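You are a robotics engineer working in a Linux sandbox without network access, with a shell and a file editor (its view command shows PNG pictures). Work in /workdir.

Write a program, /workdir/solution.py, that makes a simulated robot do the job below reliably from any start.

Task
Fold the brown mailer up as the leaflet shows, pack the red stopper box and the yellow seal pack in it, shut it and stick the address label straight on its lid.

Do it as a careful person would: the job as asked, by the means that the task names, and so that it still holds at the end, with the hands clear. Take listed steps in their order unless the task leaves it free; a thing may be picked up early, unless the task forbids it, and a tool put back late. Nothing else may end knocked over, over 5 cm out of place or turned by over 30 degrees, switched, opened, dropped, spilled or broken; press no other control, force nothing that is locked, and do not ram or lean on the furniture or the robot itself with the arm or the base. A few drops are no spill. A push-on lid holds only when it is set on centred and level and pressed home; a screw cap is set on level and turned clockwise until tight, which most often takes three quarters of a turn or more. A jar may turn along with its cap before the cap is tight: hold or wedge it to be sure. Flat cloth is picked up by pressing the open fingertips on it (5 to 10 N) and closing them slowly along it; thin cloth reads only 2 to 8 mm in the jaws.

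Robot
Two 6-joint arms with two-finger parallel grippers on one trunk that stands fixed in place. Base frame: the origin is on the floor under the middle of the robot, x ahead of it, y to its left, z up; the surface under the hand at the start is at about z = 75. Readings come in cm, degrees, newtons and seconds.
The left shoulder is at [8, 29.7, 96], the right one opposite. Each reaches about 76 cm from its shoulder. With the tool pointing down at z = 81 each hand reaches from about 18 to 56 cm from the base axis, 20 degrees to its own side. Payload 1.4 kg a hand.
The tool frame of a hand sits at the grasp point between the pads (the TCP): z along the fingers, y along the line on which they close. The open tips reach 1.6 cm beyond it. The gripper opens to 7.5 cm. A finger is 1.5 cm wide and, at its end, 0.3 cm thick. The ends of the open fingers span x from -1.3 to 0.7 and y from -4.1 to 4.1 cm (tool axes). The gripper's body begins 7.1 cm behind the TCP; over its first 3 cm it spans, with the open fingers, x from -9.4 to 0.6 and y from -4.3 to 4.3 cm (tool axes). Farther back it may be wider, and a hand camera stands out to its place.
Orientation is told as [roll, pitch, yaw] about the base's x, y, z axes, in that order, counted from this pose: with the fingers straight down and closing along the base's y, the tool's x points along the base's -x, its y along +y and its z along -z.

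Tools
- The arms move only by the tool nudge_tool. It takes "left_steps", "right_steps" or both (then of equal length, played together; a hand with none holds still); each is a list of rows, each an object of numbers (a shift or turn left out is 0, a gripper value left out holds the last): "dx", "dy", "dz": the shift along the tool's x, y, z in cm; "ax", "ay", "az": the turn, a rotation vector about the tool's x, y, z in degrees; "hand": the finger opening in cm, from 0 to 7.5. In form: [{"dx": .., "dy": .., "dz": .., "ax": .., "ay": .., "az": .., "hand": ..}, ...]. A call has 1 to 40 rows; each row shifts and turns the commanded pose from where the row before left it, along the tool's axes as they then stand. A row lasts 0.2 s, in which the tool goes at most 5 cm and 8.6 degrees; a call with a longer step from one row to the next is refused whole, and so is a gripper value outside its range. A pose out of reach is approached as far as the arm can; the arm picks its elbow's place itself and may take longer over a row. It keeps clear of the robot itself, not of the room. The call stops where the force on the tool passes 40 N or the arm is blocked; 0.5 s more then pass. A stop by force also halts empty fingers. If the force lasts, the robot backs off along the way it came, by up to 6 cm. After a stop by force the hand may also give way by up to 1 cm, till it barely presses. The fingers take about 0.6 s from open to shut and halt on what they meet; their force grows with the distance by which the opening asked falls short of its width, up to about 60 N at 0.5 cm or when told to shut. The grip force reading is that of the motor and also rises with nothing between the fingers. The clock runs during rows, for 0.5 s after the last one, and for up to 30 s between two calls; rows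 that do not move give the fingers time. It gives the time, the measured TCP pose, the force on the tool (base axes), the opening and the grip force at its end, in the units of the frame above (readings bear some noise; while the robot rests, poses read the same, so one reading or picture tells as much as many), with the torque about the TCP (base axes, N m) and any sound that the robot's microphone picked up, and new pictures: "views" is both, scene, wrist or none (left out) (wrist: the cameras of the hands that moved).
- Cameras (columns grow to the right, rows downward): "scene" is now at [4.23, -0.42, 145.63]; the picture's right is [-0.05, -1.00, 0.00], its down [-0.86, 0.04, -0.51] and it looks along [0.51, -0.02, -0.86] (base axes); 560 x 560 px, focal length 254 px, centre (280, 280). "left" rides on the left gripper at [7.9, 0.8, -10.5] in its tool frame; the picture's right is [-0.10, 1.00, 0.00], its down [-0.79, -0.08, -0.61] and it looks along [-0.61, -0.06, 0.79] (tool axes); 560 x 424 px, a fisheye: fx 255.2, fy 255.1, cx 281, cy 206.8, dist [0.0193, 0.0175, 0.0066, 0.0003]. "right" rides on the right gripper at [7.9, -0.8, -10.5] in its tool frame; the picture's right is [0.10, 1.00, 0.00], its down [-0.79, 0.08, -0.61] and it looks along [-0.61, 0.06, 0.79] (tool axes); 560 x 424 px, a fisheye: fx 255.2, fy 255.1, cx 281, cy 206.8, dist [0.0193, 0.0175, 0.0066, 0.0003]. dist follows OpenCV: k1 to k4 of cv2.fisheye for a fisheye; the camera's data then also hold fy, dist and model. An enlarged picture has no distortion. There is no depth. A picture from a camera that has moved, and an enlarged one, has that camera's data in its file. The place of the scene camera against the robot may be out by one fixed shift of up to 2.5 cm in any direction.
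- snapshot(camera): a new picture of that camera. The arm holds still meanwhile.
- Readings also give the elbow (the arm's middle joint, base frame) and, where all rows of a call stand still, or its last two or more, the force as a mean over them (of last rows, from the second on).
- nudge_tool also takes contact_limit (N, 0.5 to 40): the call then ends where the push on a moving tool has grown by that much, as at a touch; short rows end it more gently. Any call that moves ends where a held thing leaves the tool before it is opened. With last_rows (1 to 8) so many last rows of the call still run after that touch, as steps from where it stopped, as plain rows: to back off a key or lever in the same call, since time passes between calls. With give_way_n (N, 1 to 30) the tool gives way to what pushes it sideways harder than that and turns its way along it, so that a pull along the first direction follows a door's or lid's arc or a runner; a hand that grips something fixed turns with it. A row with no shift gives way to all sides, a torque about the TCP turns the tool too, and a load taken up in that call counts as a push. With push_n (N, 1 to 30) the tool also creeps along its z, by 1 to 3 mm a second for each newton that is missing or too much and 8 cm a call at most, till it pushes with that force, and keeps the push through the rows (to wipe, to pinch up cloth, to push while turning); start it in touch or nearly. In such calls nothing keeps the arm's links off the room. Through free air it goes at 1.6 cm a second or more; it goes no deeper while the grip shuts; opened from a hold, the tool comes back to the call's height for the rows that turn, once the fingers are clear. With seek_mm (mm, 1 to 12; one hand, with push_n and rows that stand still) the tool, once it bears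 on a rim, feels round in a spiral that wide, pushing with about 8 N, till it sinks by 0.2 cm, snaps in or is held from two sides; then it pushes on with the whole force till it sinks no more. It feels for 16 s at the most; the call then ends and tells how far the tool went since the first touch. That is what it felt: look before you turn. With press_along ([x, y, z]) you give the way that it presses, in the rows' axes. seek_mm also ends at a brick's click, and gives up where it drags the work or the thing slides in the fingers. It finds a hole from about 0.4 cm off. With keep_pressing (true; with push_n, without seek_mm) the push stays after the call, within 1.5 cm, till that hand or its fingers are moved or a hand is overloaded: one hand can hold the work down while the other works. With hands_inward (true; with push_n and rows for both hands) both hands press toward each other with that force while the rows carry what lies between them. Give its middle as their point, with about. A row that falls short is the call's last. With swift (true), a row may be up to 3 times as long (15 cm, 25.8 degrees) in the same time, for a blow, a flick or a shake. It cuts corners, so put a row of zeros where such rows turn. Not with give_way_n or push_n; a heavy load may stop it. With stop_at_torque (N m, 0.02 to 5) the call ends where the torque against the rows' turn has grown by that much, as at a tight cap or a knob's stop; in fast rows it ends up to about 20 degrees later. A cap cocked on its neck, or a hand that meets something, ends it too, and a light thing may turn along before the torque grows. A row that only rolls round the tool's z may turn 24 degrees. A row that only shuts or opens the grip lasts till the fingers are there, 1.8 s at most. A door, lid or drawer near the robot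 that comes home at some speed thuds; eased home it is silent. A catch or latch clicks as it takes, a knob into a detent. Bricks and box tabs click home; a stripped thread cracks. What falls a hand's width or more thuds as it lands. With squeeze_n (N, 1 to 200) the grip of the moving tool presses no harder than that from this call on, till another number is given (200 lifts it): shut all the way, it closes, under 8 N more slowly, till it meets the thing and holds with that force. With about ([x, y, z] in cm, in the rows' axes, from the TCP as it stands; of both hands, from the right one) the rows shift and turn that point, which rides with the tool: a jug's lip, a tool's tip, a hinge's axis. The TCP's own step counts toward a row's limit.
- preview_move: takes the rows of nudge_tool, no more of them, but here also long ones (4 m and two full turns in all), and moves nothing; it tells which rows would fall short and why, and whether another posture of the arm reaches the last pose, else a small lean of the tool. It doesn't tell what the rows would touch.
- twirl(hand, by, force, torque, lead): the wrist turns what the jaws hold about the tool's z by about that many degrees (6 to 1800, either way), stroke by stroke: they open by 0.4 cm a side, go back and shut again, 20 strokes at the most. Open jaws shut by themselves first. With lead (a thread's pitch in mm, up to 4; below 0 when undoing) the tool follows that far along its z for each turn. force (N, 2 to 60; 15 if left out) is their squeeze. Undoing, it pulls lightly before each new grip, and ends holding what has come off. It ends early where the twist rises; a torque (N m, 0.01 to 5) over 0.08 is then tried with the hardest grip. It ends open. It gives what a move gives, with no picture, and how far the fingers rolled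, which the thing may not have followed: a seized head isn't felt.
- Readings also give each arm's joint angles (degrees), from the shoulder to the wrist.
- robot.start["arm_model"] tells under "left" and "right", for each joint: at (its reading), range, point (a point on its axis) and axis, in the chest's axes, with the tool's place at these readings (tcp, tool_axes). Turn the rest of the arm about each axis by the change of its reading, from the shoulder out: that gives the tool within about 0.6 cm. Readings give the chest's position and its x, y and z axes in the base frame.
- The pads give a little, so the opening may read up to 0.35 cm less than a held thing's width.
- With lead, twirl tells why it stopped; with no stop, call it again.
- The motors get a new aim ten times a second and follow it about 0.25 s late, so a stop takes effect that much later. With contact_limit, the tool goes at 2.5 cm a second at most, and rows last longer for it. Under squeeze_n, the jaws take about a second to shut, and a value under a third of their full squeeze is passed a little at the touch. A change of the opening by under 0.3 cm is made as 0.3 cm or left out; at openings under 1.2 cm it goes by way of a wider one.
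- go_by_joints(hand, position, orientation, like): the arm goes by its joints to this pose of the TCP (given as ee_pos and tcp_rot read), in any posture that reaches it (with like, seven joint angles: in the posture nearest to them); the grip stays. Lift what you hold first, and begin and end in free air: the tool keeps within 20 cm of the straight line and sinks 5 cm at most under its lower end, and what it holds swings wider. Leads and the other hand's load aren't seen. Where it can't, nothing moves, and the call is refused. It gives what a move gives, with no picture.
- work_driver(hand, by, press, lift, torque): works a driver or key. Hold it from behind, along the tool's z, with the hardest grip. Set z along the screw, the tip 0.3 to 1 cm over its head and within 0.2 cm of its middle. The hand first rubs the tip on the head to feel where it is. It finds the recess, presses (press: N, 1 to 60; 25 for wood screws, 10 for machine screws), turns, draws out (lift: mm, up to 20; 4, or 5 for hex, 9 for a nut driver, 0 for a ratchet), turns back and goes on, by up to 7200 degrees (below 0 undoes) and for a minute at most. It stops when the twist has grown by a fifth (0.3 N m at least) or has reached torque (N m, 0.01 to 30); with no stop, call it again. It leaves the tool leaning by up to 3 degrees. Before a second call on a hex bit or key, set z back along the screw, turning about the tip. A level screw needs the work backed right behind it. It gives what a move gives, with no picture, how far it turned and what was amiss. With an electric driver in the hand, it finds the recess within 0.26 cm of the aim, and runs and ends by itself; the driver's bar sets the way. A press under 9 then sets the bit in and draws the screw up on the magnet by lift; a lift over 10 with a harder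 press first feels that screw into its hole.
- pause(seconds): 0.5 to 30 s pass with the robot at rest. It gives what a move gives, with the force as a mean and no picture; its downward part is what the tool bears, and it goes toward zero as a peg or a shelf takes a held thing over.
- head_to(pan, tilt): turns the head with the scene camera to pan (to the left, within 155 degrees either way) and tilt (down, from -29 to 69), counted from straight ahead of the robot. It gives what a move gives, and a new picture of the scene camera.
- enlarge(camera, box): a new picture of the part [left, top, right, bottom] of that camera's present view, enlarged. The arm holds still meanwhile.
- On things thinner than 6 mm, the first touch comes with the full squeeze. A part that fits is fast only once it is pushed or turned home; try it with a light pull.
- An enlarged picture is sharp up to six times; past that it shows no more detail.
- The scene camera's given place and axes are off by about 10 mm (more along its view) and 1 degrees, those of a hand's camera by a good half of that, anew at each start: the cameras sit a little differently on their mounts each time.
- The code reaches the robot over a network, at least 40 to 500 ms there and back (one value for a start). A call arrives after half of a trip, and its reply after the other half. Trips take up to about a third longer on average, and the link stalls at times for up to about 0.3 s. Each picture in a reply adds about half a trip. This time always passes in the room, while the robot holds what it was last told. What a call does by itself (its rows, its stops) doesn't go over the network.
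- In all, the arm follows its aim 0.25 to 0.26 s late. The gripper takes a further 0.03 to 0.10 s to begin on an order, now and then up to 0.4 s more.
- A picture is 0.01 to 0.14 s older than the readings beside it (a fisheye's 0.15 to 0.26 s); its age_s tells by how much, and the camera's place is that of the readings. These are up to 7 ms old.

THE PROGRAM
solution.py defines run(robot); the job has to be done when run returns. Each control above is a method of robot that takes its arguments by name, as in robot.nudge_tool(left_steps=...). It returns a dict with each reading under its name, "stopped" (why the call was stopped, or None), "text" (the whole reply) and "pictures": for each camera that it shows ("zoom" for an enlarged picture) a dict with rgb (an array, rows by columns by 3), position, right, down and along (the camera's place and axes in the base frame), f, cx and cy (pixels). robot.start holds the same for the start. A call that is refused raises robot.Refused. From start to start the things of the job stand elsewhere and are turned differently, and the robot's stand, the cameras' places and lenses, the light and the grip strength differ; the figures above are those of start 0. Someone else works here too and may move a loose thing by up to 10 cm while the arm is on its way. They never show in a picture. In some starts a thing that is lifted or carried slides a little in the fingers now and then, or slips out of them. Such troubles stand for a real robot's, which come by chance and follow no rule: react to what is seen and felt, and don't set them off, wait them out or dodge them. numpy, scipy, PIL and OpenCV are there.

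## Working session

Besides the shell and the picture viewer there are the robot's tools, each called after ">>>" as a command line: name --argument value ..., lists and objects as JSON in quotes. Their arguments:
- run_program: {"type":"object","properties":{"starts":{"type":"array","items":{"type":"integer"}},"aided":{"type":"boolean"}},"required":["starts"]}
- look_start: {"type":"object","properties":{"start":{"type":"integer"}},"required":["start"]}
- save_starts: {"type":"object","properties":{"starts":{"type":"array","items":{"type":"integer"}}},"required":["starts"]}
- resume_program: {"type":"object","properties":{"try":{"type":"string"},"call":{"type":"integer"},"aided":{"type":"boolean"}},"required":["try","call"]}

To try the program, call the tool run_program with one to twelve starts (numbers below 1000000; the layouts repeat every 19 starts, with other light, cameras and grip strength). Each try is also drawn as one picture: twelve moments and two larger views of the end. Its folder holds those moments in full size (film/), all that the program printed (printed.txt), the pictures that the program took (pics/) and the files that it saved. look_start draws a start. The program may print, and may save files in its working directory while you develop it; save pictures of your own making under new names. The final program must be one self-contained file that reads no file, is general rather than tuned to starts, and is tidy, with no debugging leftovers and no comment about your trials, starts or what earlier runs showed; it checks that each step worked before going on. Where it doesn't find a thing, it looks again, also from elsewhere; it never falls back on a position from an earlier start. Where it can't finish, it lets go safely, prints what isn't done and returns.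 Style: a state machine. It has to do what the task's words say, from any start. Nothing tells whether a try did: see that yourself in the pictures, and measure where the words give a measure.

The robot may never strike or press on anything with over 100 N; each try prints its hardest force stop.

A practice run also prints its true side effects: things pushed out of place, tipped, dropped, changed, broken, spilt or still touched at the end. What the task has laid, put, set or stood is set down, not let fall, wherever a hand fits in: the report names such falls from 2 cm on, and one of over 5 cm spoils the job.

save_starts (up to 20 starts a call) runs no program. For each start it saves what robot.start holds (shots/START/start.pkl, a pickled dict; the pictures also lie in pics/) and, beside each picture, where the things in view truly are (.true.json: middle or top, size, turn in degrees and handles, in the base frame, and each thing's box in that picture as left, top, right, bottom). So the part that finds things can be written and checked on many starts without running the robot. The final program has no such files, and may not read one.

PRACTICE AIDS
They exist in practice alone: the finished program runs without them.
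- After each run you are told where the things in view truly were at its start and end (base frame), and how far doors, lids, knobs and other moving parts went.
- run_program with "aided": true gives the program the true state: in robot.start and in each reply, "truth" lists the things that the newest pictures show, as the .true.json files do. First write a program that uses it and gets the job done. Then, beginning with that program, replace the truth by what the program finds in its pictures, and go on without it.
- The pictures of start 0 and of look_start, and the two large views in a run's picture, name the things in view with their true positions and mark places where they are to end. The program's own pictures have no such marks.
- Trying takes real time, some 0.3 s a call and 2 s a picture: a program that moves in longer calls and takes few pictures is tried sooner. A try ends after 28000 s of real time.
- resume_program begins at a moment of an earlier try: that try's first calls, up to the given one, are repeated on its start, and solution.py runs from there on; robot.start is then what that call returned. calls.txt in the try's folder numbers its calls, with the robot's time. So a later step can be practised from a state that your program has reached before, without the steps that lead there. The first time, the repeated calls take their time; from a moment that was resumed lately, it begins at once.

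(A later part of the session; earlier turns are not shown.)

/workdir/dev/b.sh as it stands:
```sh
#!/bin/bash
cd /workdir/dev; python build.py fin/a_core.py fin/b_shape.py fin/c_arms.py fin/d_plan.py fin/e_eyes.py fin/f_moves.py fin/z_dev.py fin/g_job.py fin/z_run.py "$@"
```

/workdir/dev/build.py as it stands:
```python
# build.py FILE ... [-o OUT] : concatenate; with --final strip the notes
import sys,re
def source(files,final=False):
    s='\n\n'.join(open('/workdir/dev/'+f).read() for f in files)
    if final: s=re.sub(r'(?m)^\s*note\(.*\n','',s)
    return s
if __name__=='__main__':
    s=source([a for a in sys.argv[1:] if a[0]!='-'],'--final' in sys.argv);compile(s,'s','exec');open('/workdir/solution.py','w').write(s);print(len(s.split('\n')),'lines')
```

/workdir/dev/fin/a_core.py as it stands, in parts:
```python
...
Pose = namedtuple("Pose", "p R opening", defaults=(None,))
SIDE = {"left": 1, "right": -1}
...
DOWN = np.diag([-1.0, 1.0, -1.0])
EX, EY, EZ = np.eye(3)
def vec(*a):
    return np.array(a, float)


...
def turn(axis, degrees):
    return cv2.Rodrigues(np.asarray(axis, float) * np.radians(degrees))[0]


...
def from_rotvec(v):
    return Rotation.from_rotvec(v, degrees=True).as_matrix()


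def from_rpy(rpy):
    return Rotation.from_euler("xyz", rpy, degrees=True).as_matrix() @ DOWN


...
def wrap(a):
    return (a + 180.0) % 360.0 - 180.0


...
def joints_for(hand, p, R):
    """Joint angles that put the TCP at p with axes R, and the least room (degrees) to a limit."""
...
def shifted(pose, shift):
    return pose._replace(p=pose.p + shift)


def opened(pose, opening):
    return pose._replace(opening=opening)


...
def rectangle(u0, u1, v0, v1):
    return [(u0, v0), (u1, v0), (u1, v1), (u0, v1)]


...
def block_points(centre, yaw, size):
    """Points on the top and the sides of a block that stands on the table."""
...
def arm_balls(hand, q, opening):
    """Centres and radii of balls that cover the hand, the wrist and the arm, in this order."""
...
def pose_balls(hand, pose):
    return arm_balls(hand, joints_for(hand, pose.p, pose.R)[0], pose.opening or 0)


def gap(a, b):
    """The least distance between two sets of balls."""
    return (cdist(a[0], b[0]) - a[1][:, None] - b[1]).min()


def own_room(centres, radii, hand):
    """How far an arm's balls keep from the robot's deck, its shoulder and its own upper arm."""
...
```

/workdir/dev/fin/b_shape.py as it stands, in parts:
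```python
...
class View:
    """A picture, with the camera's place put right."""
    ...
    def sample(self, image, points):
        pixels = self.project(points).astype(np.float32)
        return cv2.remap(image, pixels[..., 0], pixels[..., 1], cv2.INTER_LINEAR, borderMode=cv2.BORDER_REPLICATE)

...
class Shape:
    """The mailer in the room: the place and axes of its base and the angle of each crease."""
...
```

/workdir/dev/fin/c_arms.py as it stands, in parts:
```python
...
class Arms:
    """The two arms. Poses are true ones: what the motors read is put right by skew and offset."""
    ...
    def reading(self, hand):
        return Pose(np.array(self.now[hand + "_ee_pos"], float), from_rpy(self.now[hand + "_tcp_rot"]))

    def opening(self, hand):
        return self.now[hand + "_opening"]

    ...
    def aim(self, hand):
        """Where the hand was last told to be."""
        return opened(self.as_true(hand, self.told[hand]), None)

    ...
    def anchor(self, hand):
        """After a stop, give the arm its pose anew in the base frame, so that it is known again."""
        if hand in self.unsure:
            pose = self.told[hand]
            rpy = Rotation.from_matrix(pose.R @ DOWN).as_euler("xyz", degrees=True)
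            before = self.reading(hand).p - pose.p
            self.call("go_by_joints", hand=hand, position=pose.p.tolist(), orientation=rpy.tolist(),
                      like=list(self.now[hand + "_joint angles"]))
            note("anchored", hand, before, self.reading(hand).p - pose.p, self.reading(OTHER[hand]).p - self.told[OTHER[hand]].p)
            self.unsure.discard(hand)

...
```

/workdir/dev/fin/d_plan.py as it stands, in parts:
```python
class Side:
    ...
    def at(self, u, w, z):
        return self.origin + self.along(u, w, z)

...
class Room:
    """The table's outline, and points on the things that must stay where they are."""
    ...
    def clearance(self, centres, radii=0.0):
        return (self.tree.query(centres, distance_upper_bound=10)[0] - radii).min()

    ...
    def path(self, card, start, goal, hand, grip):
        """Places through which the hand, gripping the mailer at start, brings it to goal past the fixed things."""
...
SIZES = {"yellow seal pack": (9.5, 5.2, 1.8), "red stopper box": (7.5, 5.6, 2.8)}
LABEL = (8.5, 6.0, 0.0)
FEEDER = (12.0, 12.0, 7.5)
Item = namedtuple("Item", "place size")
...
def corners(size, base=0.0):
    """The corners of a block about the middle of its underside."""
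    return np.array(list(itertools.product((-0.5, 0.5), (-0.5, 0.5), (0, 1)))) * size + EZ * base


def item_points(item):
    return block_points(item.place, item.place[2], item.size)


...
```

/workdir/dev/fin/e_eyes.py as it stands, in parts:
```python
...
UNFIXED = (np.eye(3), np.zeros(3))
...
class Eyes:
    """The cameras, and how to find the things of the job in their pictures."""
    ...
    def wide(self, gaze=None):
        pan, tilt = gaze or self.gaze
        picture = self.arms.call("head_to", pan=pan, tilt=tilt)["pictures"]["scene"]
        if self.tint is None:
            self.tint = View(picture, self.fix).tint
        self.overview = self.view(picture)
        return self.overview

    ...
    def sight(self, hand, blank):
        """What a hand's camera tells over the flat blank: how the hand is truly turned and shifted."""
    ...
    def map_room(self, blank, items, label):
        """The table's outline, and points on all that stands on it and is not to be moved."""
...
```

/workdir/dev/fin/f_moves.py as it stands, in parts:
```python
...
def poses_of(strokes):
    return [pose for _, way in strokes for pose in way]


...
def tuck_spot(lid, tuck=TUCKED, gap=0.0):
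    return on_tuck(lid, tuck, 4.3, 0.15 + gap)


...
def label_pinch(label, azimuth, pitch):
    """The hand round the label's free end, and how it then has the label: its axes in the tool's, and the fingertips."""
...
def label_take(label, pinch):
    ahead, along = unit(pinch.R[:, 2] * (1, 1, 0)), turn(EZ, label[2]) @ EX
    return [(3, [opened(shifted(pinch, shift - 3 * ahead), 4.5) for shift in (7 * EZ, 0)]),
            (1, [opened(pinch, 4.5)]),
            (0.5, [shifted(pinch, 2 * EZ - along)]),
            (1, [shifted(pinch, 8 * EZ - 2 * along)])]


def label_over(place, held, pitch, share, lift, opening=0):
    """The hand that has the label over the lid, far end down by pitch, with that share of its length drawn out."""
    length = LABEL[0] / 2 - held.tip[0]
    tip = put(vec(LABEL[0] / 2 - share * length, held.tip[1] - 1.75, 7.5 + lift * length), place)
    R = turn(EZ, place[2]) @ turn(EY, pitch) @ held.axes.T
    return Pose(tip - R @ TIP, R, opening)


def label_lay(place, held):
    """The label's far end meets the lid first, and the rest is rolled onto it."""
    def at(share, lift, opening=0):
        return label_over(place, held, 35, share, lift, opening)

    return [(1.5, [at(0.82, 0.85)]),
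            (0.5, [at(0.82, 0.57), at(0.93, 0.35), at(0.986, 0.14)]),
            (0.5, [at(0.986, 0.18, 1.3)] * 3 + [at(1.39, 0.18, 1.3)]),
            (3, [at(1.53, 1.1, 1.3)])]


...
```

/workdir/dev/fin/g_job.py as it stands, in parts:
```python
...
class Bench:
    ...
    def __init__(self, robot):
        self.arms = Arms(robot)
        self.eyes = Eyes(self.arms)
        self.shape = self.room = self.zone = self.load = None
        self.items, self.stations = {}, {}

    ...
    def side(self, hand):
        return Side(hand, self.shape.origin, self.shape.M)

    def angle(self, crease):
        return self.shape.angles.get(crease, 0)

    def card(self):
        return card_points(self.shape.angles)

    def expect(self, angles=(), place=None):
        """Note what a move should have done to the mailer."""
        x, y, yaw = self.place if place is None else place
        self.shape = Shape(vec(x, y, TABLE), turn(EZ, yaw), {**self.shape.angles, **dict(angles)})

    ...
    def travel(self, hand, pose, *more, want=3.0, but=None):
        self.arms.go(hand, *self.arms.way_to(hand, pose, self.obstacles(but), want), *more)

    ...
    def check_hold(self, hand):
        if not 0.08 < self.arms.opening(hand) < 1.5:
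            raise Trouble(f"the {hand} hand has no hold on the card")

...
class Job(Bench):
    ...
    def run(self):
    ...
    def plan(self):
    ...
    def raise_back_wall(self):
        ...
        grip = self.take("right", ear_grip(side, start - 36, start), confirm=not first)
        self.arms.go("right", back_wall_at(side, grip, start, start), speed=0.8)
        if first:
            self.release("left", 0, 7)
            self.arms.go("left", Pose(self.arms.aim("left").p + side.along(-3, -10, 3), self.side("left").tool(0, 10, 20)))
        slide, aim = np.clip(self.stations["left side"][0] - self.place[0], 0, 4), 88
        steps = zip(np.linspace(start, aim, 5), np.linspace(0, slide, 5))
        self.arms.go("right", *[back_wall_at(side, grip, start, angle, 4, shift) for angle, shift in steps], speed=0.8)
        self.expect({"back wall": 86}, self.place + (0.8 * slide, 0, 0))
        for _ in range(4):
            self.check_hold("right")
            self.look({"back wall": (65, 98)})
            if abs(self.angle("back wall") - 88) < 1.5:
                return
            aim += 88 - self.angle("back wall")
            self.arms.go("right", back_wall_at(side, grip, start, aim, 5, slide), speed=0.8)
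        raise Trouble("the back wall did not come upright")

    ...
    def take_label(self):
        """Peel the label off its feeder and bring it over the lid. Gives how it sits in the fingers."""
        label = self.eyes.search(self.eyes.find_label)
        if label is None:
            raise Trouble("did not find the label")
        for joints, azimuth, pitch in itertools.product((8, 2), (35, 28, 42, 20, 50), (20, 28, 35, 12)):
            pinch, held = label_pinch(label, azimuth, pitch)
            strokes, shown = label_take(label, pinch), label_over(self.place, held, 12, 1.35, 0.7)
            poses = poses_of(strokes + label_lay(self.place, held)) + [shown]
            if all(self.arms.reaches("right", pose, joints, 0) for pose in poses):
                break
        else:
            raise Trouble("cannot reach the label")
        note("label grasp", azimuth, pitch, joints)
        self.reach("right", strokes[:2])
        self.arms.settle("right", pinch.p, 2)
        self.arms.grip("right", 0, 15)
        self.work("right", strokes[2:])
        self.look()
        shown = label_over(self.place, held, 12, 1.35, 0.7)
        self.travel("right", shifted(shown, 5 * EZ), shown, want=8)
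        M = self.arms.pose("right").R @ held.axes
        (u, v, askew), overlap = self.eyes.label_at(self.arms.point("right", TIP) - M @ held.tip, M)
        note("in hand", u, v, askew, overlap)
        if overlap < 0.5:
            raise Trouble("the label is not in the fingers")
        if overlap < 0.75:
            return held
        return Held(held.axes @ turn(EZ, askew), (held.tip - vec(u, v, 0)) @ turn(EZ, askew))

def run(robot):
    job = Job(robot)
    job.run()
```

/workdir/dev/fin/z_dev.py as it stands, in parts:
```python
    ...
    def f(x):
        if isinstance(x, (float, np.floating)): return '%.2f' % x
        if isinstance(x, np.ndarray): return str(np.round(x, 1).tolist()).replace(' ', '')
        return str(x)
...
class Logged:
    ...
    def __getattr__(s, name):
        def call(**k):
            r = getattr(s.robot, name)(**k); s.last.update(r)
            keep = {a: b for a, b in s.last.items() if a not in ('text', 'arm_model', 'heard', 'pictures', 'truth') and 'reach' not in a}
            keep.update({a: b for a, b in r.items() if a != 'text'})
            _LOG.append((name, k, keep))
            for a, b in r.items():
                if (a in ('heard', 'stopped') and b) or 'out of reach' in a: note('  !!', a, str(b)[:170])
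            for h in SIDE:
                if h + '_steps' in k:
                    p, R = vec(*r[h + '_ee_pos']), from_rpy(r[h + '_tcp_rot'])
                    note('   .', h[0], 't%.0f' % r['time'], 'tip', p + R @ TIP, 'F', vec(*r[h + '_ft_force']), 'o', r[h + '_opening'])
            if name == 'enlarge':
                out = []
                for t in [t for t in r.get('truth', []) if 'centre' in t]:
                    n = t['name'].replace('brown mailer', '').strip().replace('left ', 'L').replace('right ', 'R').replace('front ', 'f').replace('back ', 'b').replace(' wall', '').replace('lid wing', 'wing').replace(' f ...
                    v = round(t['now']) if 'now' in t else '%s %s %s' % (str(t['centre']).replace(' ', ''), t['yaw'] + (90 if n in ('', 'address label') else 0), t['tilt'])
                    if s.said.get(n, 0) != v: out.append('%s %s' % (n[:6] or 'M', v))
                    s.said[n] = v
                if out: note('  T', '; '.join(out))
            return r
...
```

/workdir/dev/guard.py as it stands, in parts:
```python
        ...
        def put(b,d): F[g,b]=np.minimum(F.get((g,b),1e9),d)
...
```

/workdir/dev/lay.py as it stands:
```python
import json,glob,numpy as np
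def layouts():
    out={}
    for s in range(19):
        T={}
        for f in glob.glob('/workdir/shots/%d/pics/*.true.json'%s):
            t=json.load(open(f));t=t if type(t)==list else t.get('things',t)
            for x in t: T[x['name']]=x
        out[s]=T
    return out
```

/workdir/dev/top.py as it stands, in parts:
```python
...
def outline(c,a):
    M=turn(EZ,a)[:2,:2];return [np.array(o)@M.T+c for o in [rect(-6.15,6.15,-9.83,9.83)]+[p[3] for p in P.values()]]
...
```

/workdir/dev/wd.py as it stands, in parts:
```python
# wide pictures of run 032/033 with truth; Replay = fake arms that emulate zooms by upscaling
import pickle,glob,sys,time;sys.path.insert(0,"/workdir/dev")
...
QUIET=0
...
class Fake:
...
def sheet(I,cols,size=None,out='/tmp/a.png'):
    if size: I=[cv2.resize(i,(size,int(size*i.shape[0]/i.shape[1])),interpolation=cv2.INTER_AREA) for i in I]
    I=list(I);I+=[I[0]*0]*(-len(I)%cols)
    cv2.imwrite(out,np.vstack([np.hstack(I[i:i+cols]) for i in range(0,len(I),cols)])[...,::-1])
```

```bash
cd /workdir/dev; cat > /tmp/v6.py <<'E'
exec(open('/workdir/dev/wd.py').read())
from lay import layouts
LAY=layouts();ROOMS=pickle.load(open('/workdir/dev/rooms.pkl','rb'));QUIET=1;I=[]
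for k in (2,6,7,9,11,14,16):
    r=pickle.load(open('/workdir/shots/%d/start.pkl'%k,'rb'));pic=r['pictures']['scene'];T=LAY[k]
    E=Eyes(Arms(Fake(r,pic)));E.wide();m=T['brown mailer']
    B=Shape(vec(*m['centre'][:2],75),turn(EZ,m['yaw']+90),{})
    items=[Item(vec(*T[n]['centre'][:2],T[n]['yaw']),SIZES[n]) for n in SIZES];l=T['address label'];lab=vec(*l['centre'][:2],l['yaw']+90)
    room=E.map_room(B,items,lab);ROOMS[k]=(room.outline,room.fixed);print(k,room.outline[[0,2]].ravel())
    V=E.overview;X,Y=np.meshgrid(np.arange(100,10,-.33),np.arange(62,-75,-.33),indexing='ij');im=V.sample(pic['rgb'],np.stack([X,Y,X*0+75],-1));px=lambda p:(int((62-p[1])/.33),int((100-p[0])/.33))
    cv2.rectangle(im,px(room.outline[0]),px(room.outline[2]),(0,255,0))
    for p in room.fixed: cv2.circle(im,px(p),1,(0,0,255) if p[2]<80 else (255,0,255),-1)
    cv2.putText(im,str(k),(3,20),0,.7,(255,255,0),2);I.append(im)
sheet(I,4,310);pickle.dump(ROOMS,open('/workdir/dev/rooms19.pkl','wb'))
E
rm -f /tmp/a.png; python /tmp/v6.py
```

```text
2 [ 17.  -62.   84.5  43.5]
6 [ 16.5 -57.   80.   46.5]
7 [ 18.5 -20.5  84.   40.5]
9 [ 17.  -51.   88.5  39. ]
11 [ 28.  -60.5  88.5  48.5]
14 [ 17.  -63.5  88.5  40.5]
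16 [ 49.  -30.   88.5  32.5]
```

View /tmp/a.png

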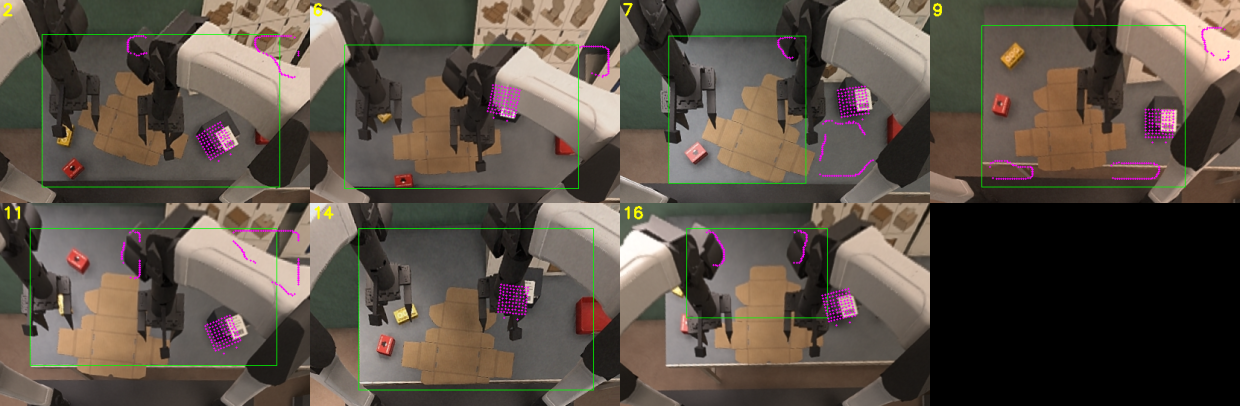

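```bash
cd /workdir/dev; cat > ideal.py <<'E'
"""Ideal-world dry run of the whole job: arms follow exactly, looks confirm the belief."""
import sys,pickle,time,traceback;sys.path.insert(0,'/workdir/dev')
from build import source
from lay import layouts
exec(compile(source(['fin/%s.py'%f for f in 'a_core b_shape c_arms d_plan e_eyes f_moves g_job'.split()]),'/tmp/all.py','exec'))
open('/tmp/all.py','w').write(source(['fin/%s.py'%f for f in 'a_core b_shape c_arms d_plan e_eyes f_moves g_job'.split()]))
from guard import body_room,arm_room
VERB=0
def fmt(a): return ' '.join('%.1f'%x if isinstance(x,(float,np.floating)) else str(np.round(x,1).tolist()).replace(' ','') if isinstance(x,np.ndarray) else str(x) for x in a)
def note(*a):
    if VERB or a[0] in ('stations','aside','shove','TROUBLE','label grasp') or (a[0]=='route' and a[3]>1.5): print('    ',fmt(a))
class Ideal:
    class Refused(Exception): pass
    def __init__(s,r):
        s.cmd={h:Pose(vec(*r[h+'_ee_pos']),from_rpy(r[h+'_tcp_rot'])) for h in SIDE};s.open={h:7.5 for h in SIDE};s.t=0;s.job=None;s.low={};s.width=None;s.start=s.reply();s.calls=0
    def reply(s):
        r={'time':s.t,'stopped':None}
        for h in SIDE:
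            p,R=s.cmd[h][:2];r.update({h+'_ee_pos':p.tolist(),h+'_tcp_rot':Rotation.from_matrix(R@DOWN).as_euler('xyz',degrees=True).tolist(),h+'_opening':max(s.open[h],s.width[1] if s.width and s.width[0]==h else .22),h+'_joint angles':[0]*7})
        return r
    def worst(s,k,v):
        fr=[f.name for f in traceback.extract_stack() if f.filename=='/tmp/all.py' and f.name not in('call','play','move','go','work','run','reach')]
        key=(k,'/'.join(fr[:3]));s.low[key]=min(s.low.get(key,99),v)
    def nudge_tool(s,left_steps=None,right_steps=None,**k):
        rows={h:r for h,r in (('left',left_steps),('right',right_steps)) if r};n=len(next(iter(rows.values())));s.t+=.2*n+.5+.3;s.calls+=1
        assert n<=40 and all(len(r)==n for r in rows.values())
        for i in range(n):
            for h,rr in rows.items():
                w=rr[i];p,R=s.cmd[h][:2];dp=vec(*[w.get(k,0) for k in ('dx','dy','dz')]);dr=vec(*[w.get(k,0) for k in ('ax','ay','az')])
                assert np.linalg.norm(dp)<=5 and np.linalg.norm(dr)<=8.6 and 0<=w.get('hand',0)<=7.5,w
                s.cmd[h]=Pose(p+R@dp,R@from_rotvec(dr));s.open[h]=w.get('hand',s.open[h])
                q,room=joints_for(h,*s.cmd[h][:2]);b=arm_balls(h,q,s.open[h])
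                if room<2: s.worst('J'+h[0],room)
                o=own_room(*b,h)
                if o<-1.5: s.worst('body'+h[0],o)
                if s.job.room:
                    c=s.job.room.clearance(*b)
                    if c<.8: s.worst('fixed'+h[0],c)
                    for nm,it in s.job.items.items():
                        if not (s.job.load and s.job.load[0]==nm):
                            c=(cdist(b[0],item_points(it)).min(1)-b[1]).min()
                            if c<-.2: s.worst(nm[:3]+h[0],c)
            g=gap(*[pose_balls(h,opened(s.cmd[h],s.open[h])) for h in SIDE])
            if g<1: s.worst('arms',g)
        return s.reply()
LAY=layouts();ROOMS=pickle.load(open('/workdir/dev/rooms.pkl','rb'))
class Mock(Job):
    def survey(s):
        T=s.T;m=T['brown mailer'];s.room=None;s.shape=Shape(vec(*m['centre'][:2],75),turn(EZ,m['yaw']+90),{})
        s.eyes.sight=lambda *a:1
        for h in SIDE: s.sight(h)
        s.items={n:Item(vec(*T[n]['centre'][:2],wrap(2*T[n]['yaw'])/2),SIZES[n]) for n in SIZES};l=T['address label'];s.lab=lab=vec(*l['centre'][:2],wrap(l['yaw']+90))
        if s.k in ROOMS: s.room=Room(s.arms,*ROOMS[s.k])
        else:
            feeder=vec(*put(vec(4.15,0,0),lab)[:2],lab[2]);s.room=Room(s.arms,rectangle({11:29,16:31,9:24}.get(s.k,17.5),84,-60,42),np.vstack([block_points(feeder,feeder[2],FEEDER),put(corners(LABEL,FEEDER[2]),lab)]))
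        s.eyes.search=lambda f:lab;s.eyes.label_at=lambda *a:((0,0,0),.9 if s.arms.opening('right')<.3 and s.arms.aim('right').p[1]>-25 or s.stuck else 0);s.stuck=0
        t=time.time();s.plan();print('     plan %.1fs'%(time.time()-t));return s.fold_back_ears
    def look(s,ranges=()):
        s.arms.robot.t+=2
        c=s.room.clearance(put(s.card(),s.place)) if s.room else 9
        if c<1: s.arms.robot.worst('card',c)
    def find(s,n): s.arms.robot.t+=2;return s.items[n]
    def pick(s,n,h,g):
        g0=s.arms.grip
        def grip(*a): s.arms.robot.width=(h,s.items[n].size[1]);g0(*a)
        s.arms.grip=grip;super().pick(n,h,g);s.arms.grip=g0
    def set_down(s,*a): super().set_down(*a);s.arms.robot.width=None
    def seat_tabs(s,h,c): s.arms.clicks+=1;super().seat_tabs(h,c)
    def take_label(s): r=super().take_label();s.stuck=1;return r
    def tuck_in(s,h):
        p=s.arms.point;side=s.side('right');s.arms.point=lambda *a:side.at(*tuck_spot(sys._getframe(1).f_locals['lid']));super().tuck_in(h);s.arms.point=p
    def scoop_front_wall(s): super().scoop_front_wall()
if __name__=='__main__':
    VERB='-v' in sys.argv
    for k in [int(a) for a in sys.argv[1:] if a[0]!='-'] or range(19):
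        t0=time.time();R=Ideal(pickle.load(open('/workdir/shots/%d/start.pkl'%k,'rb')));J=Mock(R);R.job=J;J.T=LAY[k];J.k=k;print('== layout',k,flush=True)
        try: J.run()
        except Exception: traceback.print_exc()
        print('     t %.0f calls %d cpu %.0f'%(R.t,R.calls,time.time()-t0),'; '.join('%s %s %.1f'%(*a,v) for a,v in R.low.items()),flush=True)
E
timeout 500 python ideal.py 9 -v 2>&1 | tail -70
```

```text
== layout 9
     == survey 1 t 0
     route left 4 0
     route left 4 0
     route right 4 0
     route right 4 0
     stations [43.0,2.0,0.0] [37.0,0.0,0.0] [44.0,5.0,0.0] [40.0,0.0,0.0] [44.0,5.0,0.0]
     plan 3.6s
     == fold_back_ears 1 t 41.8
     aside yellow seal pack left Grasp(lean=52, back=0, askew=0, roll=0, end=0) [71.4,25.8,-42.0] [66.0,26.0,-3.8]
     route left 4 0
     aside red stopper box left Grasp(lean=30, back=0, askew=0, roll=0, end=0) [49.5,30.2,-14.0] [50.0,34.0,-34.8]
     == fold_back_ears 2 t 131.6
     == fold_back_ears 3 t 188.6
     == raise_front_wall 1 t 197.4
     == raise_front_wall 2 t 268.2
     == fold_front_ears 1 t 268.2
     == fold_front_ears 2 t 319.8
     == fold_front_ears 3 t 372.4
     == roll_left_side 1 t 381.0
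Trouble in roll_left_side: the back wall did not come upright
     TROUBLE the back wall did not come upright
     == roll_left_side 2 t 447.2
     route right 3 0
Trouble in roll_left_side: the back wall did not come upright
     TROUBLE the back wall did not come upright
     == roll_left_side 3 t 487.2
     route right 3 0
Trouble in roll_left_side: the back wall did not come upright
     TROUBLE the back wall did not come upright
     == roll_left_side 4 t 527.0
     route right 3 0
Trouble in roll_left_side: the back wall did not come upright
     TROUBLE the back wall did not come upright
     == roll_left_side 5 t 566.8
     route right 3 0
Trouble in roll_left_side: the back wall did not come upright
     TROUBLE the back wall did not come upright
     == roll_left_side 6 t 606.6
     route right 3 0
Trouble in roll_left_side: the back wall did not come upright
     TROUBLE the back wall did not come upright
     == roll_left_side 7 t 646.4
Not done: the back and left walls; the right wall; packing; shutting the lid; the label
     t 646 calls 193 cpu 13 redl fold_back_ears/clear/put_aside -2.4
```

```bash
cd /workdir/dev; python - <<'E'
import re
p='fin/g_job.py';s=open(p).read()
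s=s.replace('''        self.expect({"back wall": 86}, self.place + (0.8 * slide, 0, 0))
        for _ in range(4):
            self.check_hold("right")
            self.look({"back wall": (65, 98)})
            if abs(self.angle("back wall") - 88) < 1.5:
                return
''','''        self.expect({"back wall": 87}, self.place + (0.8 * slide, 0, 0))
        for tolerance in (1.5, 2, 2.5, 3.5):
            self.check_hold("right")
            self.look({"back wall": (65, 98)})
            if abs(self.angle("back wall") - 88) < tolerance:
                return
''')
open(p,'w').write(s)
E
sed -i "s/if not (s.job.load and s.job.load\[0\]==nm):/if not (s.job.load and s.job.load[0]==nm) and not any(f.name in('pick','set_down','set_on_table','put_in') for f in traceback.extract_stack()):/" ideal.py
timeout 500 python ideal.py 9 -v 2>&1 | tail -50
```

```text
     == pack 1 t 535.6
     seat yellow seal pack [17.1,26.9,18.1,23.9]
     route left 4 0
     == pack 2 t 572.0
     seat yellow seal pack [-4.4,5.1,-5.9,-0.7]
     seat red stopper box [1.3,10.7,24.6,33.4]
     == pack 3 t 607.2
     seat yellow seal pack [-4.4,5.1,-5.9,-0.7]
     seat red stopper box [-3.4,4.1,0.3,5.9]
     == shut_lid 1 t 610.2
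     route left 3 0
     lid short -12.5 4
     route left 4 0
     route right 4 0
     route right 4 0
     route right 4 0
     lag 44 [-0.0,0.0,0.0] [0.0,0.0,0.0]
     lag 44 [-0.0,0.0,0.0] [0.0,0.0,0.0]
     lag 51 [-0.0,0.0,0.0] [0.0,0.0,0.0]
     lag 58 [0.0,0.0,0.0] [0.0,0.0,0.0]
     lag 65 [0.0,0.0,-0.0] [0.0,0.0,0.0]
     lag 67 [-0.0,0.0,0.0] [0.0,0.0,0.0]
     == shut_lid 2 t 738.0
     == stick_label 1 t 747.4
     on lid 0 0 0 0
Trouble in stick_label: cannot reach the label
     TROUBLE cannot reach the label
     == stick_label 2 t 747.4
     on lid 0 0 0 0
Trouble in stick_label: cannot reach the label
     TROUBLE cannot reach the label
     == stick_label 3 t 747.4
     on lid 0 0 0 0
Trouble in stick_label: cannot reach the label
     TROUBLE cannot reach the label
     == stick_label 4 t 747.4
     on lid 0 0 0 0
Trouble in stick_label: cannot reach the label
     TROUBLE cannot reach the label
     == stick_label 5 t 747.4
     on lid 0 0 0 0
Trouble in stick_label: cannot reach the label
     TROUBLE cannot reach the label
     == stick_label 6 t 747.4
     on lid 0 0 0 0
Trouble in stick_label: cannot reach the label
     TROUBLE cannot reach the label
     == stick_label 7 t 747.4
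Not done: the label
     t 761 calls 223 cpu 11 
```

```bash
cd /workdir/dev; cat > /tmp/l1.py <<'E'
import sys;sys.path.insert(0,'/workdir/dev');sys.argv=['x']
from ideal import *
def rm(p):
    q,r=joints_for('right',p.p,p.R);return '%5.0f/%.0f'%(r,own_room(*arm_balls('right',q,p.opening or 0),'right'))
for k in range(19):
    l=LAY[k]['address label'];lab=vec(*l['centre'][:2],wrap(l['yaw']+90))
    for az,pt in ((35,20),):
        pinch,held=label_pinch(lab,az,pt);print(k,lab,[rm(p) for p in poses_of(label_take(lab,pinch))])
for place in (vec(44,5,0),vec(43,7,0),vec(43,10,0)):
  for az,pt in ((35,20),(28,20),(42,20),(35,28),(50,28),(20,28)):
    pinch,held=label_pinch(lab,az,pt);print(place,az,pt,[rm(p) for p in poses_of(label_lay(place,held))+[label_over(place,held,12,1.35,.7)]],np.round(joints_for('right',*label_over(place,held,12,1.35,.7)[:2])[0]))
E
python /tmp/l1.py
```

```text
0 [ 45.8 -37.6  24. ] ['    3/10', '   13/10', '   20/11', '   19/11', '    7/10']
1 [ 57.1 -29.1 -24. ] ['   29/10', '   16/10', '   20/12', '   23/12', '   32/11']
2 [ 33.8 -35.4  30. ] ['   -5/6', '    5/-0', '   12/1', '    8/2', '   -3/6']
3 [ 55.5 -36.  -22. ] ['   34/12', '   24/10', '   27/12', '   29/12', '   35/12']
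4 [ 57.6 -19.5 -35. ] ['   23/10', '   12/10', '   18/12', '   21/11', '   23/11']
5 [ 40.5 -40.8  17. ] ['    4/8', '   14/4', '   21/5', '   19/5', '    7/9']
6 [ 51.2 -23.1 -11. ] ['   21/8', '   12/8', '   16/10', '   19/9', '   22/8']
7 [ 50.8 -41.9   8. ] ['   18/15', '   18/12', '   19/15', '   19/14', '   18/15']
8 [ 45.5 -36.3  11. ] ['   18/11', '   18/8', '   18/10', '   18/9', '   18/12']
9 [ 41.  -39.5  -1. ] ['   18/7', '   18/2', '   19/5', '   19/5', '   18/8']
10 [ 46.9 -43.  -25. ] ['   27/10', '   27/5', '   28/6', '   28/7', '   27/10']
11 [ 38.4 -38.3  23. ] ['   -1/7', '    9/3', '   18/4', '   13/4', '    1/8']
12 [ 50.8 -35.2   9. ] ['   19/15', '   19/13', '   21/15', '   21/14', '   20/15']
13 [ 48.8 -22.5 -10. ] ['   16/6', '    8/6', '   12/8', '   16/7', '   17/6']
14 [ 53.  -27.5  -6. ] ['   34/12', '   30/11', '   30/13', '   33/12', '   34/12']
15 [ 36.4 -29.4  -5. ] ['   15/1', '   12/-1', '   10/0', '    8/1', '   12/2']
16 [ 50.5 -35.8  14. ] ['   18/15', '   18/13', '   19/15', '   19/14', '   18/15']
17 [ 59.4 -33.2 -17. ] ['   44/14', '   31/14', '   34/15', '   36/15', '   43/14']
18 [ 41.7 -41.3 -15. ] ['   22/7', '   22/3', '   26/5', '   25/5', '   24/9']
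[44.  5.  0.] 35 20 ['    9/12', '    9/12', '    9/11', '    9/10', '    9/10', '    9/10', '    9/10', '    7/8', '    6/9', '   -3/4'] [ 41.  39. 152. -91.  95.  98.]
[44.  5.  0.] 28 20 ['    7/12', '    7/12', '    7/11', '    6/10', '    6/10', '    6/10', '    6/10', '    4/8', '    4/10', '   -0/4'] [ 46.  37. 152. -88. 107.  99.]
[44.  5.  0.] 42 20 ['   11/12', '   11/12', '   10/11', '   10/10', '   10/10', '   10/10', '   10/10', '    9/8', '    8/9', '   -5/5'] [ 36.  40. 151. -93.  83.  97.]
[44.  5.  0.] 35 28 ['    9/12', '    9/12', '    9/11', '    9/10', '    9/10', '    9/10', '    9/10', '    7/8', '    6/9', '   -3/4'] [ 41.  39. 152. -91.  95.  98.]
[44.  5.  0.] 50 28 ['   12/12', '   12/12', '   11/11', '   11/10', '   11/10', '   11/10', '   11/10', '   10/8', '    9/9', '   -5/6'] [ 31.  42. 149. -93.  70.  96.]
[44.  5.  0.] 20 28 ['    4/13', '    4/13', '    3/11', '    3/10', '    3/10', '    3/10', '    3/10', '    1/8', '   -0/11', '    5/4'] [ 52.  36. 150. -83. 121. 101.]
[43.  7.  0.] 35 20 ['    7/12', '    7/12', '    7/10', '    7/9', '    7/9', '    7/9', '    7/9', '    5/7', '    4/10', '   -2/4'] [ 46.  39. 151. -90. 100.  99.]
[43.  7.  0.] 28 20 ['    5/12', '    5/12', '    5/11', '    4/9', '    4/9', '    4/9', '    4/9', '    2/8', '    1/10', '    2/3'] [ 51.  37. 150. -86. 112. 100.]
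[43.  7.  0.] 42 20 ['    9/12', '    9/12', '    8/10', '    8/9', '    8/9', '    8/9', '    8/9', '    7/7', '    6/9', '   -4/4'] [ 41.  41. 150. -92.  88.  98.]
[43.  7.  0.] 35 28 ['    7/12', '    7/12', '    7/10', '    7/9', '    7/9', '    7/9', '    7/9', '    5/7', '    4/10', '   -2/4'] [ 46.  39. 151. -90. 100.  99.]
[43.  7.  0.] 50 28 ['   10/12', '   10/12', '    9/11', '    9/9', '    9/10', '    9/10', '    9/10', '    8/7', '    8/9', '   -5/5'] [ 35.  42. 148. -93.  75.  97.]
[43.  7.  0.] 20 28 ['    2/13', '    2/13', '    1/11', '    1/10', '    1/10', '    1/10', '    1/10', '   -2/8', '   -3/12', '    8/3'] [ 56.  36. 148. -80. 125. 102.]
[43. 10.  0.] 35 20 ['    5/13', '    5/12', '    5/10', '    5/9', '    5/9', '    5/9', '    5/9', '    3/8', '    2/11', '    3/4'] [ 50.  40. 145. -85. 104.  99.]
[43. 10.  0.] 28 20 ['    3/14', '    3/12', '    3/11', '    2/9', '    2/10', '    2/10', '    2/10', '    0/8', '   -1/12', '    7/4'] [ 54.  38. 144. -81. 115. 101.]
[43. 10.  0.] 42 20 ['    7/13', '    7/12', '    7/10', '    6/9', '    6/9', '    6/9', '    6/9', '    5/7', '    4/11', '    0/5'] [ 45.  41. 145. -88.  92.  98.]
[43. 10.  0.] 35 28 ['    5/13', '    5/12', '    5/10', '    5/9', '    5/9', '    5/9', '    5/9', '    3/8', '    2/11', '    3/4'] [ 50.  40. 145. -85. 104.  99.]
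[43. 10.  0.] 50 28 ['    8/13', '    8/12', '    8/11', '    7/10', '    7/10', '    7/10', '    7/10', '    6/7', '    6/11', '   -1/6'] [ 40.  43. 144. -89.  79.  98.]
[43. 10.  0.] 20 28 ['   -0/14', '   -0/13', '   -1/11', '   -1/10', '   -1/10', '   -1/10', '   -1/10', '   -4/8', '   -5/12', '   13/4'] [ 59.  37. 142. -75. 128. 103.]
```

```bash
cd /workdir/dev; python - <<'E'
p='fin/f_moves.py';s=open(p).read()
s=s.replace('''    return [(3, [opened(shifted(pinch, shift - 3 * ahead), 4.5) for shift in (7 * EZ, 0)]),
            (1, [opened(pinch, 4.5)]),
            (0.5, [shifted(pinch, 2 * EZ - along)]),
            (1, [shifted(pinch, 8 * EZ - 2 * along)])]
''','''    return [(3, [opened(shifted(pinch, -distance * ahead), 4.5) for distance in (4.5, 3)]),
            (1, [opened(pinch, 4.5)]),
            (0.5, [shifted(pinch, 2 * EZ - along)]),
            (1, [shifted(pinch, 6 * EZ - along)])]
''')
s=s.replace('''def label_lay(place, held):''','''def label_shown(place, held):
    """Where the scene camera has the label in view, with the lid behind it."""
    return label_over(place, held, 22, 1.1, 0.8)


def label_lay(place, held):''')
open(p,'w').write(s)
p='fin/g_job.py';s=open(p).read()
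s=s.replace('''            strokes, shown = label_take(label, pinch), label_over(self.place, held, 12, 1.35, 0.7)
            poses = poses_of(strokes + label_lay(self.place, held)) + [shown]
''','''            strokes = label_take(label, pinch)
            poses = poses_of(strokes + label_lay(self.place, held)) + [label_shown(self.place, held)]
''')
s=s.replace('''        shown = label_over(self.place, held, 12, 1.35, 0.7)
        self.travel("right", shifted(shown, 5 * EZ), shown, want=8)
''','''        self.travel("right", label_shown(self.place, held), want=8)
''')
s=s.replace("itertools.product((8, 2), (35,","itertools.product((6, 2), (35,")
open(p,'w').write(s)
E
(timeout 550 python ideal.py 0 1 2 3 4 5 6 7 8 9 > /tmp/i1.txt 2>&1 &  timeout 550 python ideal.py 10 11 12 13 14 15 16 17 18 > /tmp/i2.txt 2>&1; wait); cat /tmp/i1.txt /tmp/i2.txt | awk '!/^Trouble/' | uniq | cut -c1-420
```

```text
== layout 0
     stations [42.0,3.0,5.0] [36.0,0.0,0.0] [44.0,5.0,0.0] [37.0,2.0,0.0] [43.0,8.0,0.0]
     plan 2.5s
     label grasp 35 20 6
Done. The label lies 0 degrees off straight.
     t 814 calls 240 cpu 10 fixedr stick_label/take_label/travel -3.0; fixedr stick_label/take_label -2.6; fixedr stick_label/take_label/grip -0.9
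== layout 1
     stations [41.0,3.0,0.0] [37.0,0.0,0.0] [44.0,5.0,0.0] [39.0,0.0,0.0] [44.0,5.0,0.0]
     plan 1.9s
     shove (('back', 1), ('front', -1)) [35.0,2.0,0.0]
     label grasp 35 20 6
Done. The label lies 0 degrees off straight.
     t 823 calls 239 cpu 9 fixedr stick_label/take_label/grip -0.1; fixedr stick_label/take_label 0.2
== layout 2
     stations [43.0,2.0,0.0] [36.0,0.0,0.0] [44.0,5.0,0.0] [39.0,0.0,0.0] [46.0,8.0,0.0]
     plan 5.6s
     aside yellow seal pack left Grasp(lean=30, back=0, askew=0, roll=0, end=0) [39.1,32.8,-15.0] [38.0,36.0,10.6]
     label grasp 35 28 6
Done. The label lies 0 degrees off straight.
     t 862 calls 260 cpu 21 bodyl pack/put_in/pick -1.7; fixedr stick_label/take_label/grip 0.2; fixedr stick_label/take_label 0.4
== layout 3
     stations [43.0,2.0,0.0] [37.0,0.0,0.0] [44.0,5.0,0.0] [40.0,0.0,0.0] [44.0,5.0,0.0]
     plan 3.7s
     shove (('front', 1), ('back', -1)) [35.0,2.0,0.0]
     aside red stopper box left Grasp(lean=30, back=0, askew=0, roll=0, end=0) [55.6,21.3,11.0] [58.0,28.0,-22.2]
     label grasp 35 20 6
Done. The label lies 0 degrees off straight.
     t 852 calls 249 cpu 18 Jl park/travel 0.9; fixedr stick_label/take_label/grip -0.1; fixedr stick_label/take_label 0.2
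== layout 4
     stations [43.0,2.0,0.0] [34.0,0.0,0.0] [44.0,5.0,0.0] [35.0,1.0,0.0] [44.0,5.0,0.0]
     plan 2.1s
     label grasp 35 20 6
Done. The label lies 0 degrees off straight.
     t 817 calls 240 cpu 10 fixedr stick_label/take_label/grip 0.0; fixedr stick_label/take_label 0.2
== layout 5
     stations [43.0,2.0,0.0] [37.0,0.0,0.0] [44.0,5.0,0.0] [40.0,0.0,0.0] [44.0,6.0,0.0]
     plan 2.1s
     aside yellow seal pack left Grasp(lean=30, back=0, askew=0, roll=0, end=0) [35.5,28.3,17.0] [32.0,34.0,28.7]
     aside red stopper box left Grasp(lean=30, back=0, askew=0, roll=0, end=0) [47.2,12.9,-14.0] [60.0,24.0,-6.3]
     label grasp 42 28 6
Done. The label lies 0 degrees off straight.
     t 826 calls 251 cpu 10 fixedr stick_label/take_label/grip 0.1; fixedr stick_label/take_label 0.3
== layout 6
     stations [42.0,2.0,0.0] [37.0,0.0,0.0] [44.0,5.0,0.0] [40.0,0.0,0.0] [44.0,5.0,-5.0]
     plan 2.2s
     aside red stopper box left Grasp(lean=-12, back=0, askew=0, roll=-10, end=0) [20.7,21.5,-82.0] [30.0,36.0,-26.0]
     label grasp 42 20 2
Done. The label lies 0 degrees off straight.
     t 832 calls 250 cpu 24 fixedr roll_right_side/roll_side 0.4; fixedr stick_label/take_label/grip -0.1; fixedr stick_label/take_label 0.2
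== layout 7
     stations [43.0,2.0,0.0] [37.0,0.0,0.0] [44.0,5.0,0.0] [40.0,0.0,0.0] [44.0,5.0,0.0]
     plan 2.0s
     aside yellow seal pack left Grasp(lean=38, back=0, askew=-22, roll=0, end=0) [64.3,23.8,73.0] [64.0,24.0,-5.9]
     aside red stopper box left Grasp(lean=30, back=0, askew=0, roll=0, end=0) [31.4,26.4,-50.0] [32.0,34.0,28.7]
     label grasp 35 20 6
Done. The label lies 0 degrees off straight.
     t 833 calls 251 cpu 10 fixedr stick_label/take_label/grip -0.0; fixedr stick_label/take_label 0.2
== layout 8
     stations [43.0,2.0,0.0] [37.0,0.0,0.0] [44.0,5.0,0.0] [40.0,0.0,0.0] [44.0,8.0,0.0]
     plan 2.5s
     shove (('back', 1), ('front', -1)) [35.0,2.0,0.0]
     aside red stopper box left Grasp(lean=30, back=0, askew=0, roll=0, end=0) [46.4,30.1,-48.0] [50.0,34.0,-34.8]
     label grasp 35 20 6
Done. The label lies 0 degrees off straight.
     t 865 calls 258 cpu 12 fixedr stick_label/take_label/grip -0.2; fixedr stick_label/take_label 0.2
== layout 9
     stations [43.0,2.0,0.0] [37.0,0.0,0.0] [44.0,5.0,0.0] [40.0,0.0,0.0] [44.0,5.0,0.0]
     plan 2.8s
     aside yellow seal pack left Grasp(lean=52, back=0, askew=0, roll=0, end=0) [71.4,25.8,-42.0] [66.0,26.0,-3.8]
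     aside red stopper box left Grasp(lean=30, back=0, askew=0, roll=0, end=0) [49.5,30.2,-14.0] [50.0,34.0,-34.8]
     label grasp 35 20 6
Done. The label lies 0 degrees off straight.
     t 831 calls 251 cpu 11 fixedr stick_label/take_label/grip -0.0; fixedr stick_label/take_label 0.2
== layout 10
     stations [43.0,2.0,0.0] [37.0,0.0,0.0] [44.0,5.0,0.0] [40.0,0.0,0.0] [44.0,5.0,0.0]
     plan 2.5s
     aside yellow seal pack left Grasp(lean=30, back=0, askew=0, roll=0, end=0) [43.4,25.2,5.0] [58.0,26.0,-4.4]
     aside red stopper box left Grasp(lean=30, back=0, askew=0, roll=0, end=0) [47.5,13.5,-29.0] [26.0,20.0,-66.6]
     aside red stopper box left Grasp(lean=30, back=0, askew=0, roll=0, end=0) [26.0,20.0,-66.6] [26.0,20.0,-66.6]
     label grasp 35 20 6
Done. The label lies 0 degrees off straight.
     t 920 calls 301 cpu 11 fixedr stick_label/take_label/grip 0.2; fixedr stick_label/take_label 0.3
== layout 11
     stations [43.0,2.0,0.0] [37.0,0.0,0.0] [44.0,5.0,0.0] [40.0,0.0,0.0] [44.0,9.0,0.0]
     plan 3.0s
     aside red stopper box left Grasp(lean=45, back=0, askew=0, roll=-10, end=0) [69.1,27.0,55.0] [66.0,26.0,-3.8]
     label grasp 35 28 6
Done. The label lies 0 degrees off straight.
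     t 836 calls 250 cpu 10 fixedr stick_label/take_label/grip 0.2; fixedr stick_label/take_label 0.4
== layout 12
     stations [43.0,2.0,0.0] [37.0,0.0,0.0] [44.0,5.0,0.0] [40.0,0.0,0.0] [42.0,6.0,0.0]
     plan 2.2s
     shove (('wing', -1), ('wing', 1)) [43.5,7.0,-122.1]
     aside yellow seal pack left Grasp(lean=52, back=0, askew=0, roll=0, end=0) [62.0,17.2,-81.0] [62.0,24.0,-6.1]
     TROUBLE found no place to put an item aside
     shove (('wing', -1), ('wing', 1)) [43.5,7.0,-122.1]
     TROUBLE found no place to put an item aside
     shove (('wing', -1), ('wing', 1)) [43.5,7.0,-122.1]
     TROUBLE found no place to put an item aside
     shove (('wing', -1), ('wing', 1)) [43.5,7.0,-122.1]
     TROUBLE found no place to put an item aside
     shove (('wing', -1), ('wing', 1)) [43.5,7.0,-122.1]
     TROUBLE found no place to put an item aside
     shove (('wing', -1), ('wing', 1)) [43.5,7.0,-122.1]
     TROUBLE found no place to put an item aside
     shove (('wing', -1), ('wing', 1)) [43.5,7.0,-122.1]
     TROUBLE found no place to put an item aside
     shove (('wing', -1), ('wing', 1)) [43.5,7.0,-122.1]
     TROUBLE found no place to put an item aside
     shove (('wing', -1), ('wing', 1)) [43.5,7.0,-122.1]
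     TROUBLE found no place to put an item aside
     shove (('wing', -1), ('wing', 1)) [43.5,7.0,-122.1]
     TROUBLE found no place to put an item aside
     shove (('wing', -1), ('wing', 1)) [43.5,7.0,-122.1]
     TROUBLE found no place to put an item aside
     shove (('wing', -1), ('wing', 1)) [43.5,7.0,-122.1]
     TROUBLE found no place to put an item aside
     shove (('wing', -1), ('wing', 1)) [43.5,7.0,-122.1]
     TROUBLE found no place to put an item aside
     shove (('wing', -1), ('wing', 1)) [43.5,7.0,-122.1]
     TROUBLE found no place to put an item aside
Not done: the back ears; the front wall; the front ears; the back and left walls; the right wall; packing; shutting the lid; the label
     t 151 calls 20 cpu 34 
== layout 13
     stations [40.0,7.0,0.0] [35.0,0.0,0.0] [44.0,5.0,0.0] [36.0,2.0,0.0] [41.0,6.0,-5.0]
     plan 2.2s
     label grasp 35 20 6
Done. The label lies 0 degrees off straight.
     t 834 calls 249 cpu 33 fixedr stick_label/take_label/grip 0.0; fixedr stick_label/take_label 0.2
== layout 14
     stations [43.0,2.0,0.0] [37.0,0.0,0.0] [44.0,5.0,0.0] [40.0,0.0,0.0] [43.0,5.0,0.0]
     plan 2.1s
     aside yellow seal pack left Grasp(lean=30, back=0, askew=0, roll=0, end=0) [49.7,22.2,-68.0] [58.0,24.0,-6.6]
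     aside red stopper box left Grasp(lean=30, back=0, askew=0, roll=0, end=0) [35.9,31.1,-17.0] [32.0,34.0,28.7]
     label grasp 42 20 6
Done. The label lies 0 degrees off straight.
     t 824 calls 251 cpu 12 fixedr stick_label/take_label/grip -0.1; fixedr stick_label/take_label 0.2
== layout 15
     stations [44.0,7.0,5.0] [36.0,3.0,5.0] [44.0,5.0,0.0] [36.0,3.0,5.0] [46.0,14.0,5.0]
     plan 11.7s
     shove (('back', 1), ('front', -1)) [35.0,5.0,0.0]
     aside yellow seal pack left Grasp(lean=30, back=0, askew=0, roll=0, end=0) [50.8,46.7,-82.0] [50.0,48.0,22.2]
     label grasp 35 35 6
Done. The label lies 0 degrees off straight.
     t 873 calls 258 cpu 25 fixedr stick_label/take_label/grip 0.2; fixedr stick_label/take_label 0.5
== layout 16
     stations [43.0,2.0,0.0] [37.0,0.0,0.0] [44.0,5.0,0.0] [40.0,0.0,0.0] [43.0,7.0,0.0]
     plan 3.1s
     aside red stopper box left Grasp(lean=30, back=0, askew=0, roll=0, end=0) [47.7,32.6,-5.0] [50.0,34.0,-34.8]
     label grasp 42 20 6
Done. The label lies 0 degrees off straight.
     t 840 calls 250 cpu 13 Jl fold_back_ears/fold_back_ear -5.6; fixedr stick_label/take_label/grip -0.1; fixedr stick_label/take_label 0.2
== layout 17
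     stations [43.0,2.0,0.0] [37.0,0.0,0.0] [44.0,5.0,0.0] [40.0,0.0,0.0] [44.0,5.0,0.0]
     plan 2.4s
     aside yellow seal pack left Grasp(lean=52, back=3, askew=12, roll=0, end=0) [75.7,12.2,-44.0] [66.0,26.0,-3.8]
     aside red stopper box left Grasp(lean=30, back=0, askew=0, roll=0, end=0) [53.2,23.1,5.0] [54.0,32.0,-17.6]
     label grasp 35 20 6
Done. The label lies 0 degrees off straight.
     t 862 calls 260 cpu 12 fixedr stick_label/take_label/grip 0.0; fixedr stick_label/take_label 0.3
== layout 18
     stations [43.0,2.0,0.0] [37.0,0.0,0.0] [44.0,5.0,0.0] [40.0,0.0,0.0] [44.0,5.0,0.0]
     plan 2.3s
     aside yellow seal pack left Grasp(lean=30, back=0, askew=0, roll=0, end=0) [47.1,26.1,-67.0] [50.0,34.0,-34.8]
     aside red stopper box left Grasp(lean=30, back=0, askew=0, roll=0, end=0) [58.0,17.6,12.0] [60.0,24.0,-6.3]
     label grasp 35 20 6
Done. The label lies 0 degrees off straight.
     t 859 calls 260 cpu 9 Jl fold_back_ears/fold_back_ear -3.4; fixedr stick_label/take_label/grip 0.0; fixedr stick_label/take_label 0.2
```

```bash
cd /workdir/dev; cat > /tmp/l2.py <<'E'
import sys;sys.path.insert(0,'/workdir/dev');sys.argv=['x']
from ideal import *
import glob
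I=[]
for k in (0,10,12,15):
    d=[d for d in glob.glob('/workdir/runs/032*') if int(d.split('start')[1])%19==k][0]
    L=pickle.load(open(d+'/log.pkl','rb'));pic=[r for n,kk,r in L if n=='head_to'][0]['pictures']['scene'];V=View(pic,UNFIXED)
    X,Y=np.meshgrid(np.arange(100,10,-.2),np.arange(62,-75,-.2),indexing='ij');im=V.sample(pic['rgb'],np.stack([X,Y,X*0+75],-1));px=lambda p:(int((62-p[1])/.2),int((100-p[0])/.2))
    o,f=ROOMS[k];cv2.rectangle(im,px(o[0]),px(o[2]),(0,255,0))
    for p in f: cv2.circle(im,px(p),1,(0,0,255) if p[2]<80 else (255,0,255),-1)
    for x in range(20,100,10):
        for y in range(-70,61,10): cv2.circle(im,px((x,y)),2,(255,255,0),-1)
    I.append(im)
cv2.imwrite('/tmp/a.png',np.vstack([np.hstack(I[:2]),np.hstack(I[2:])])[...,::-1])
E
rm -f /tmp/a.png; python /tmp/l2.py
```

```text
(no output)
```

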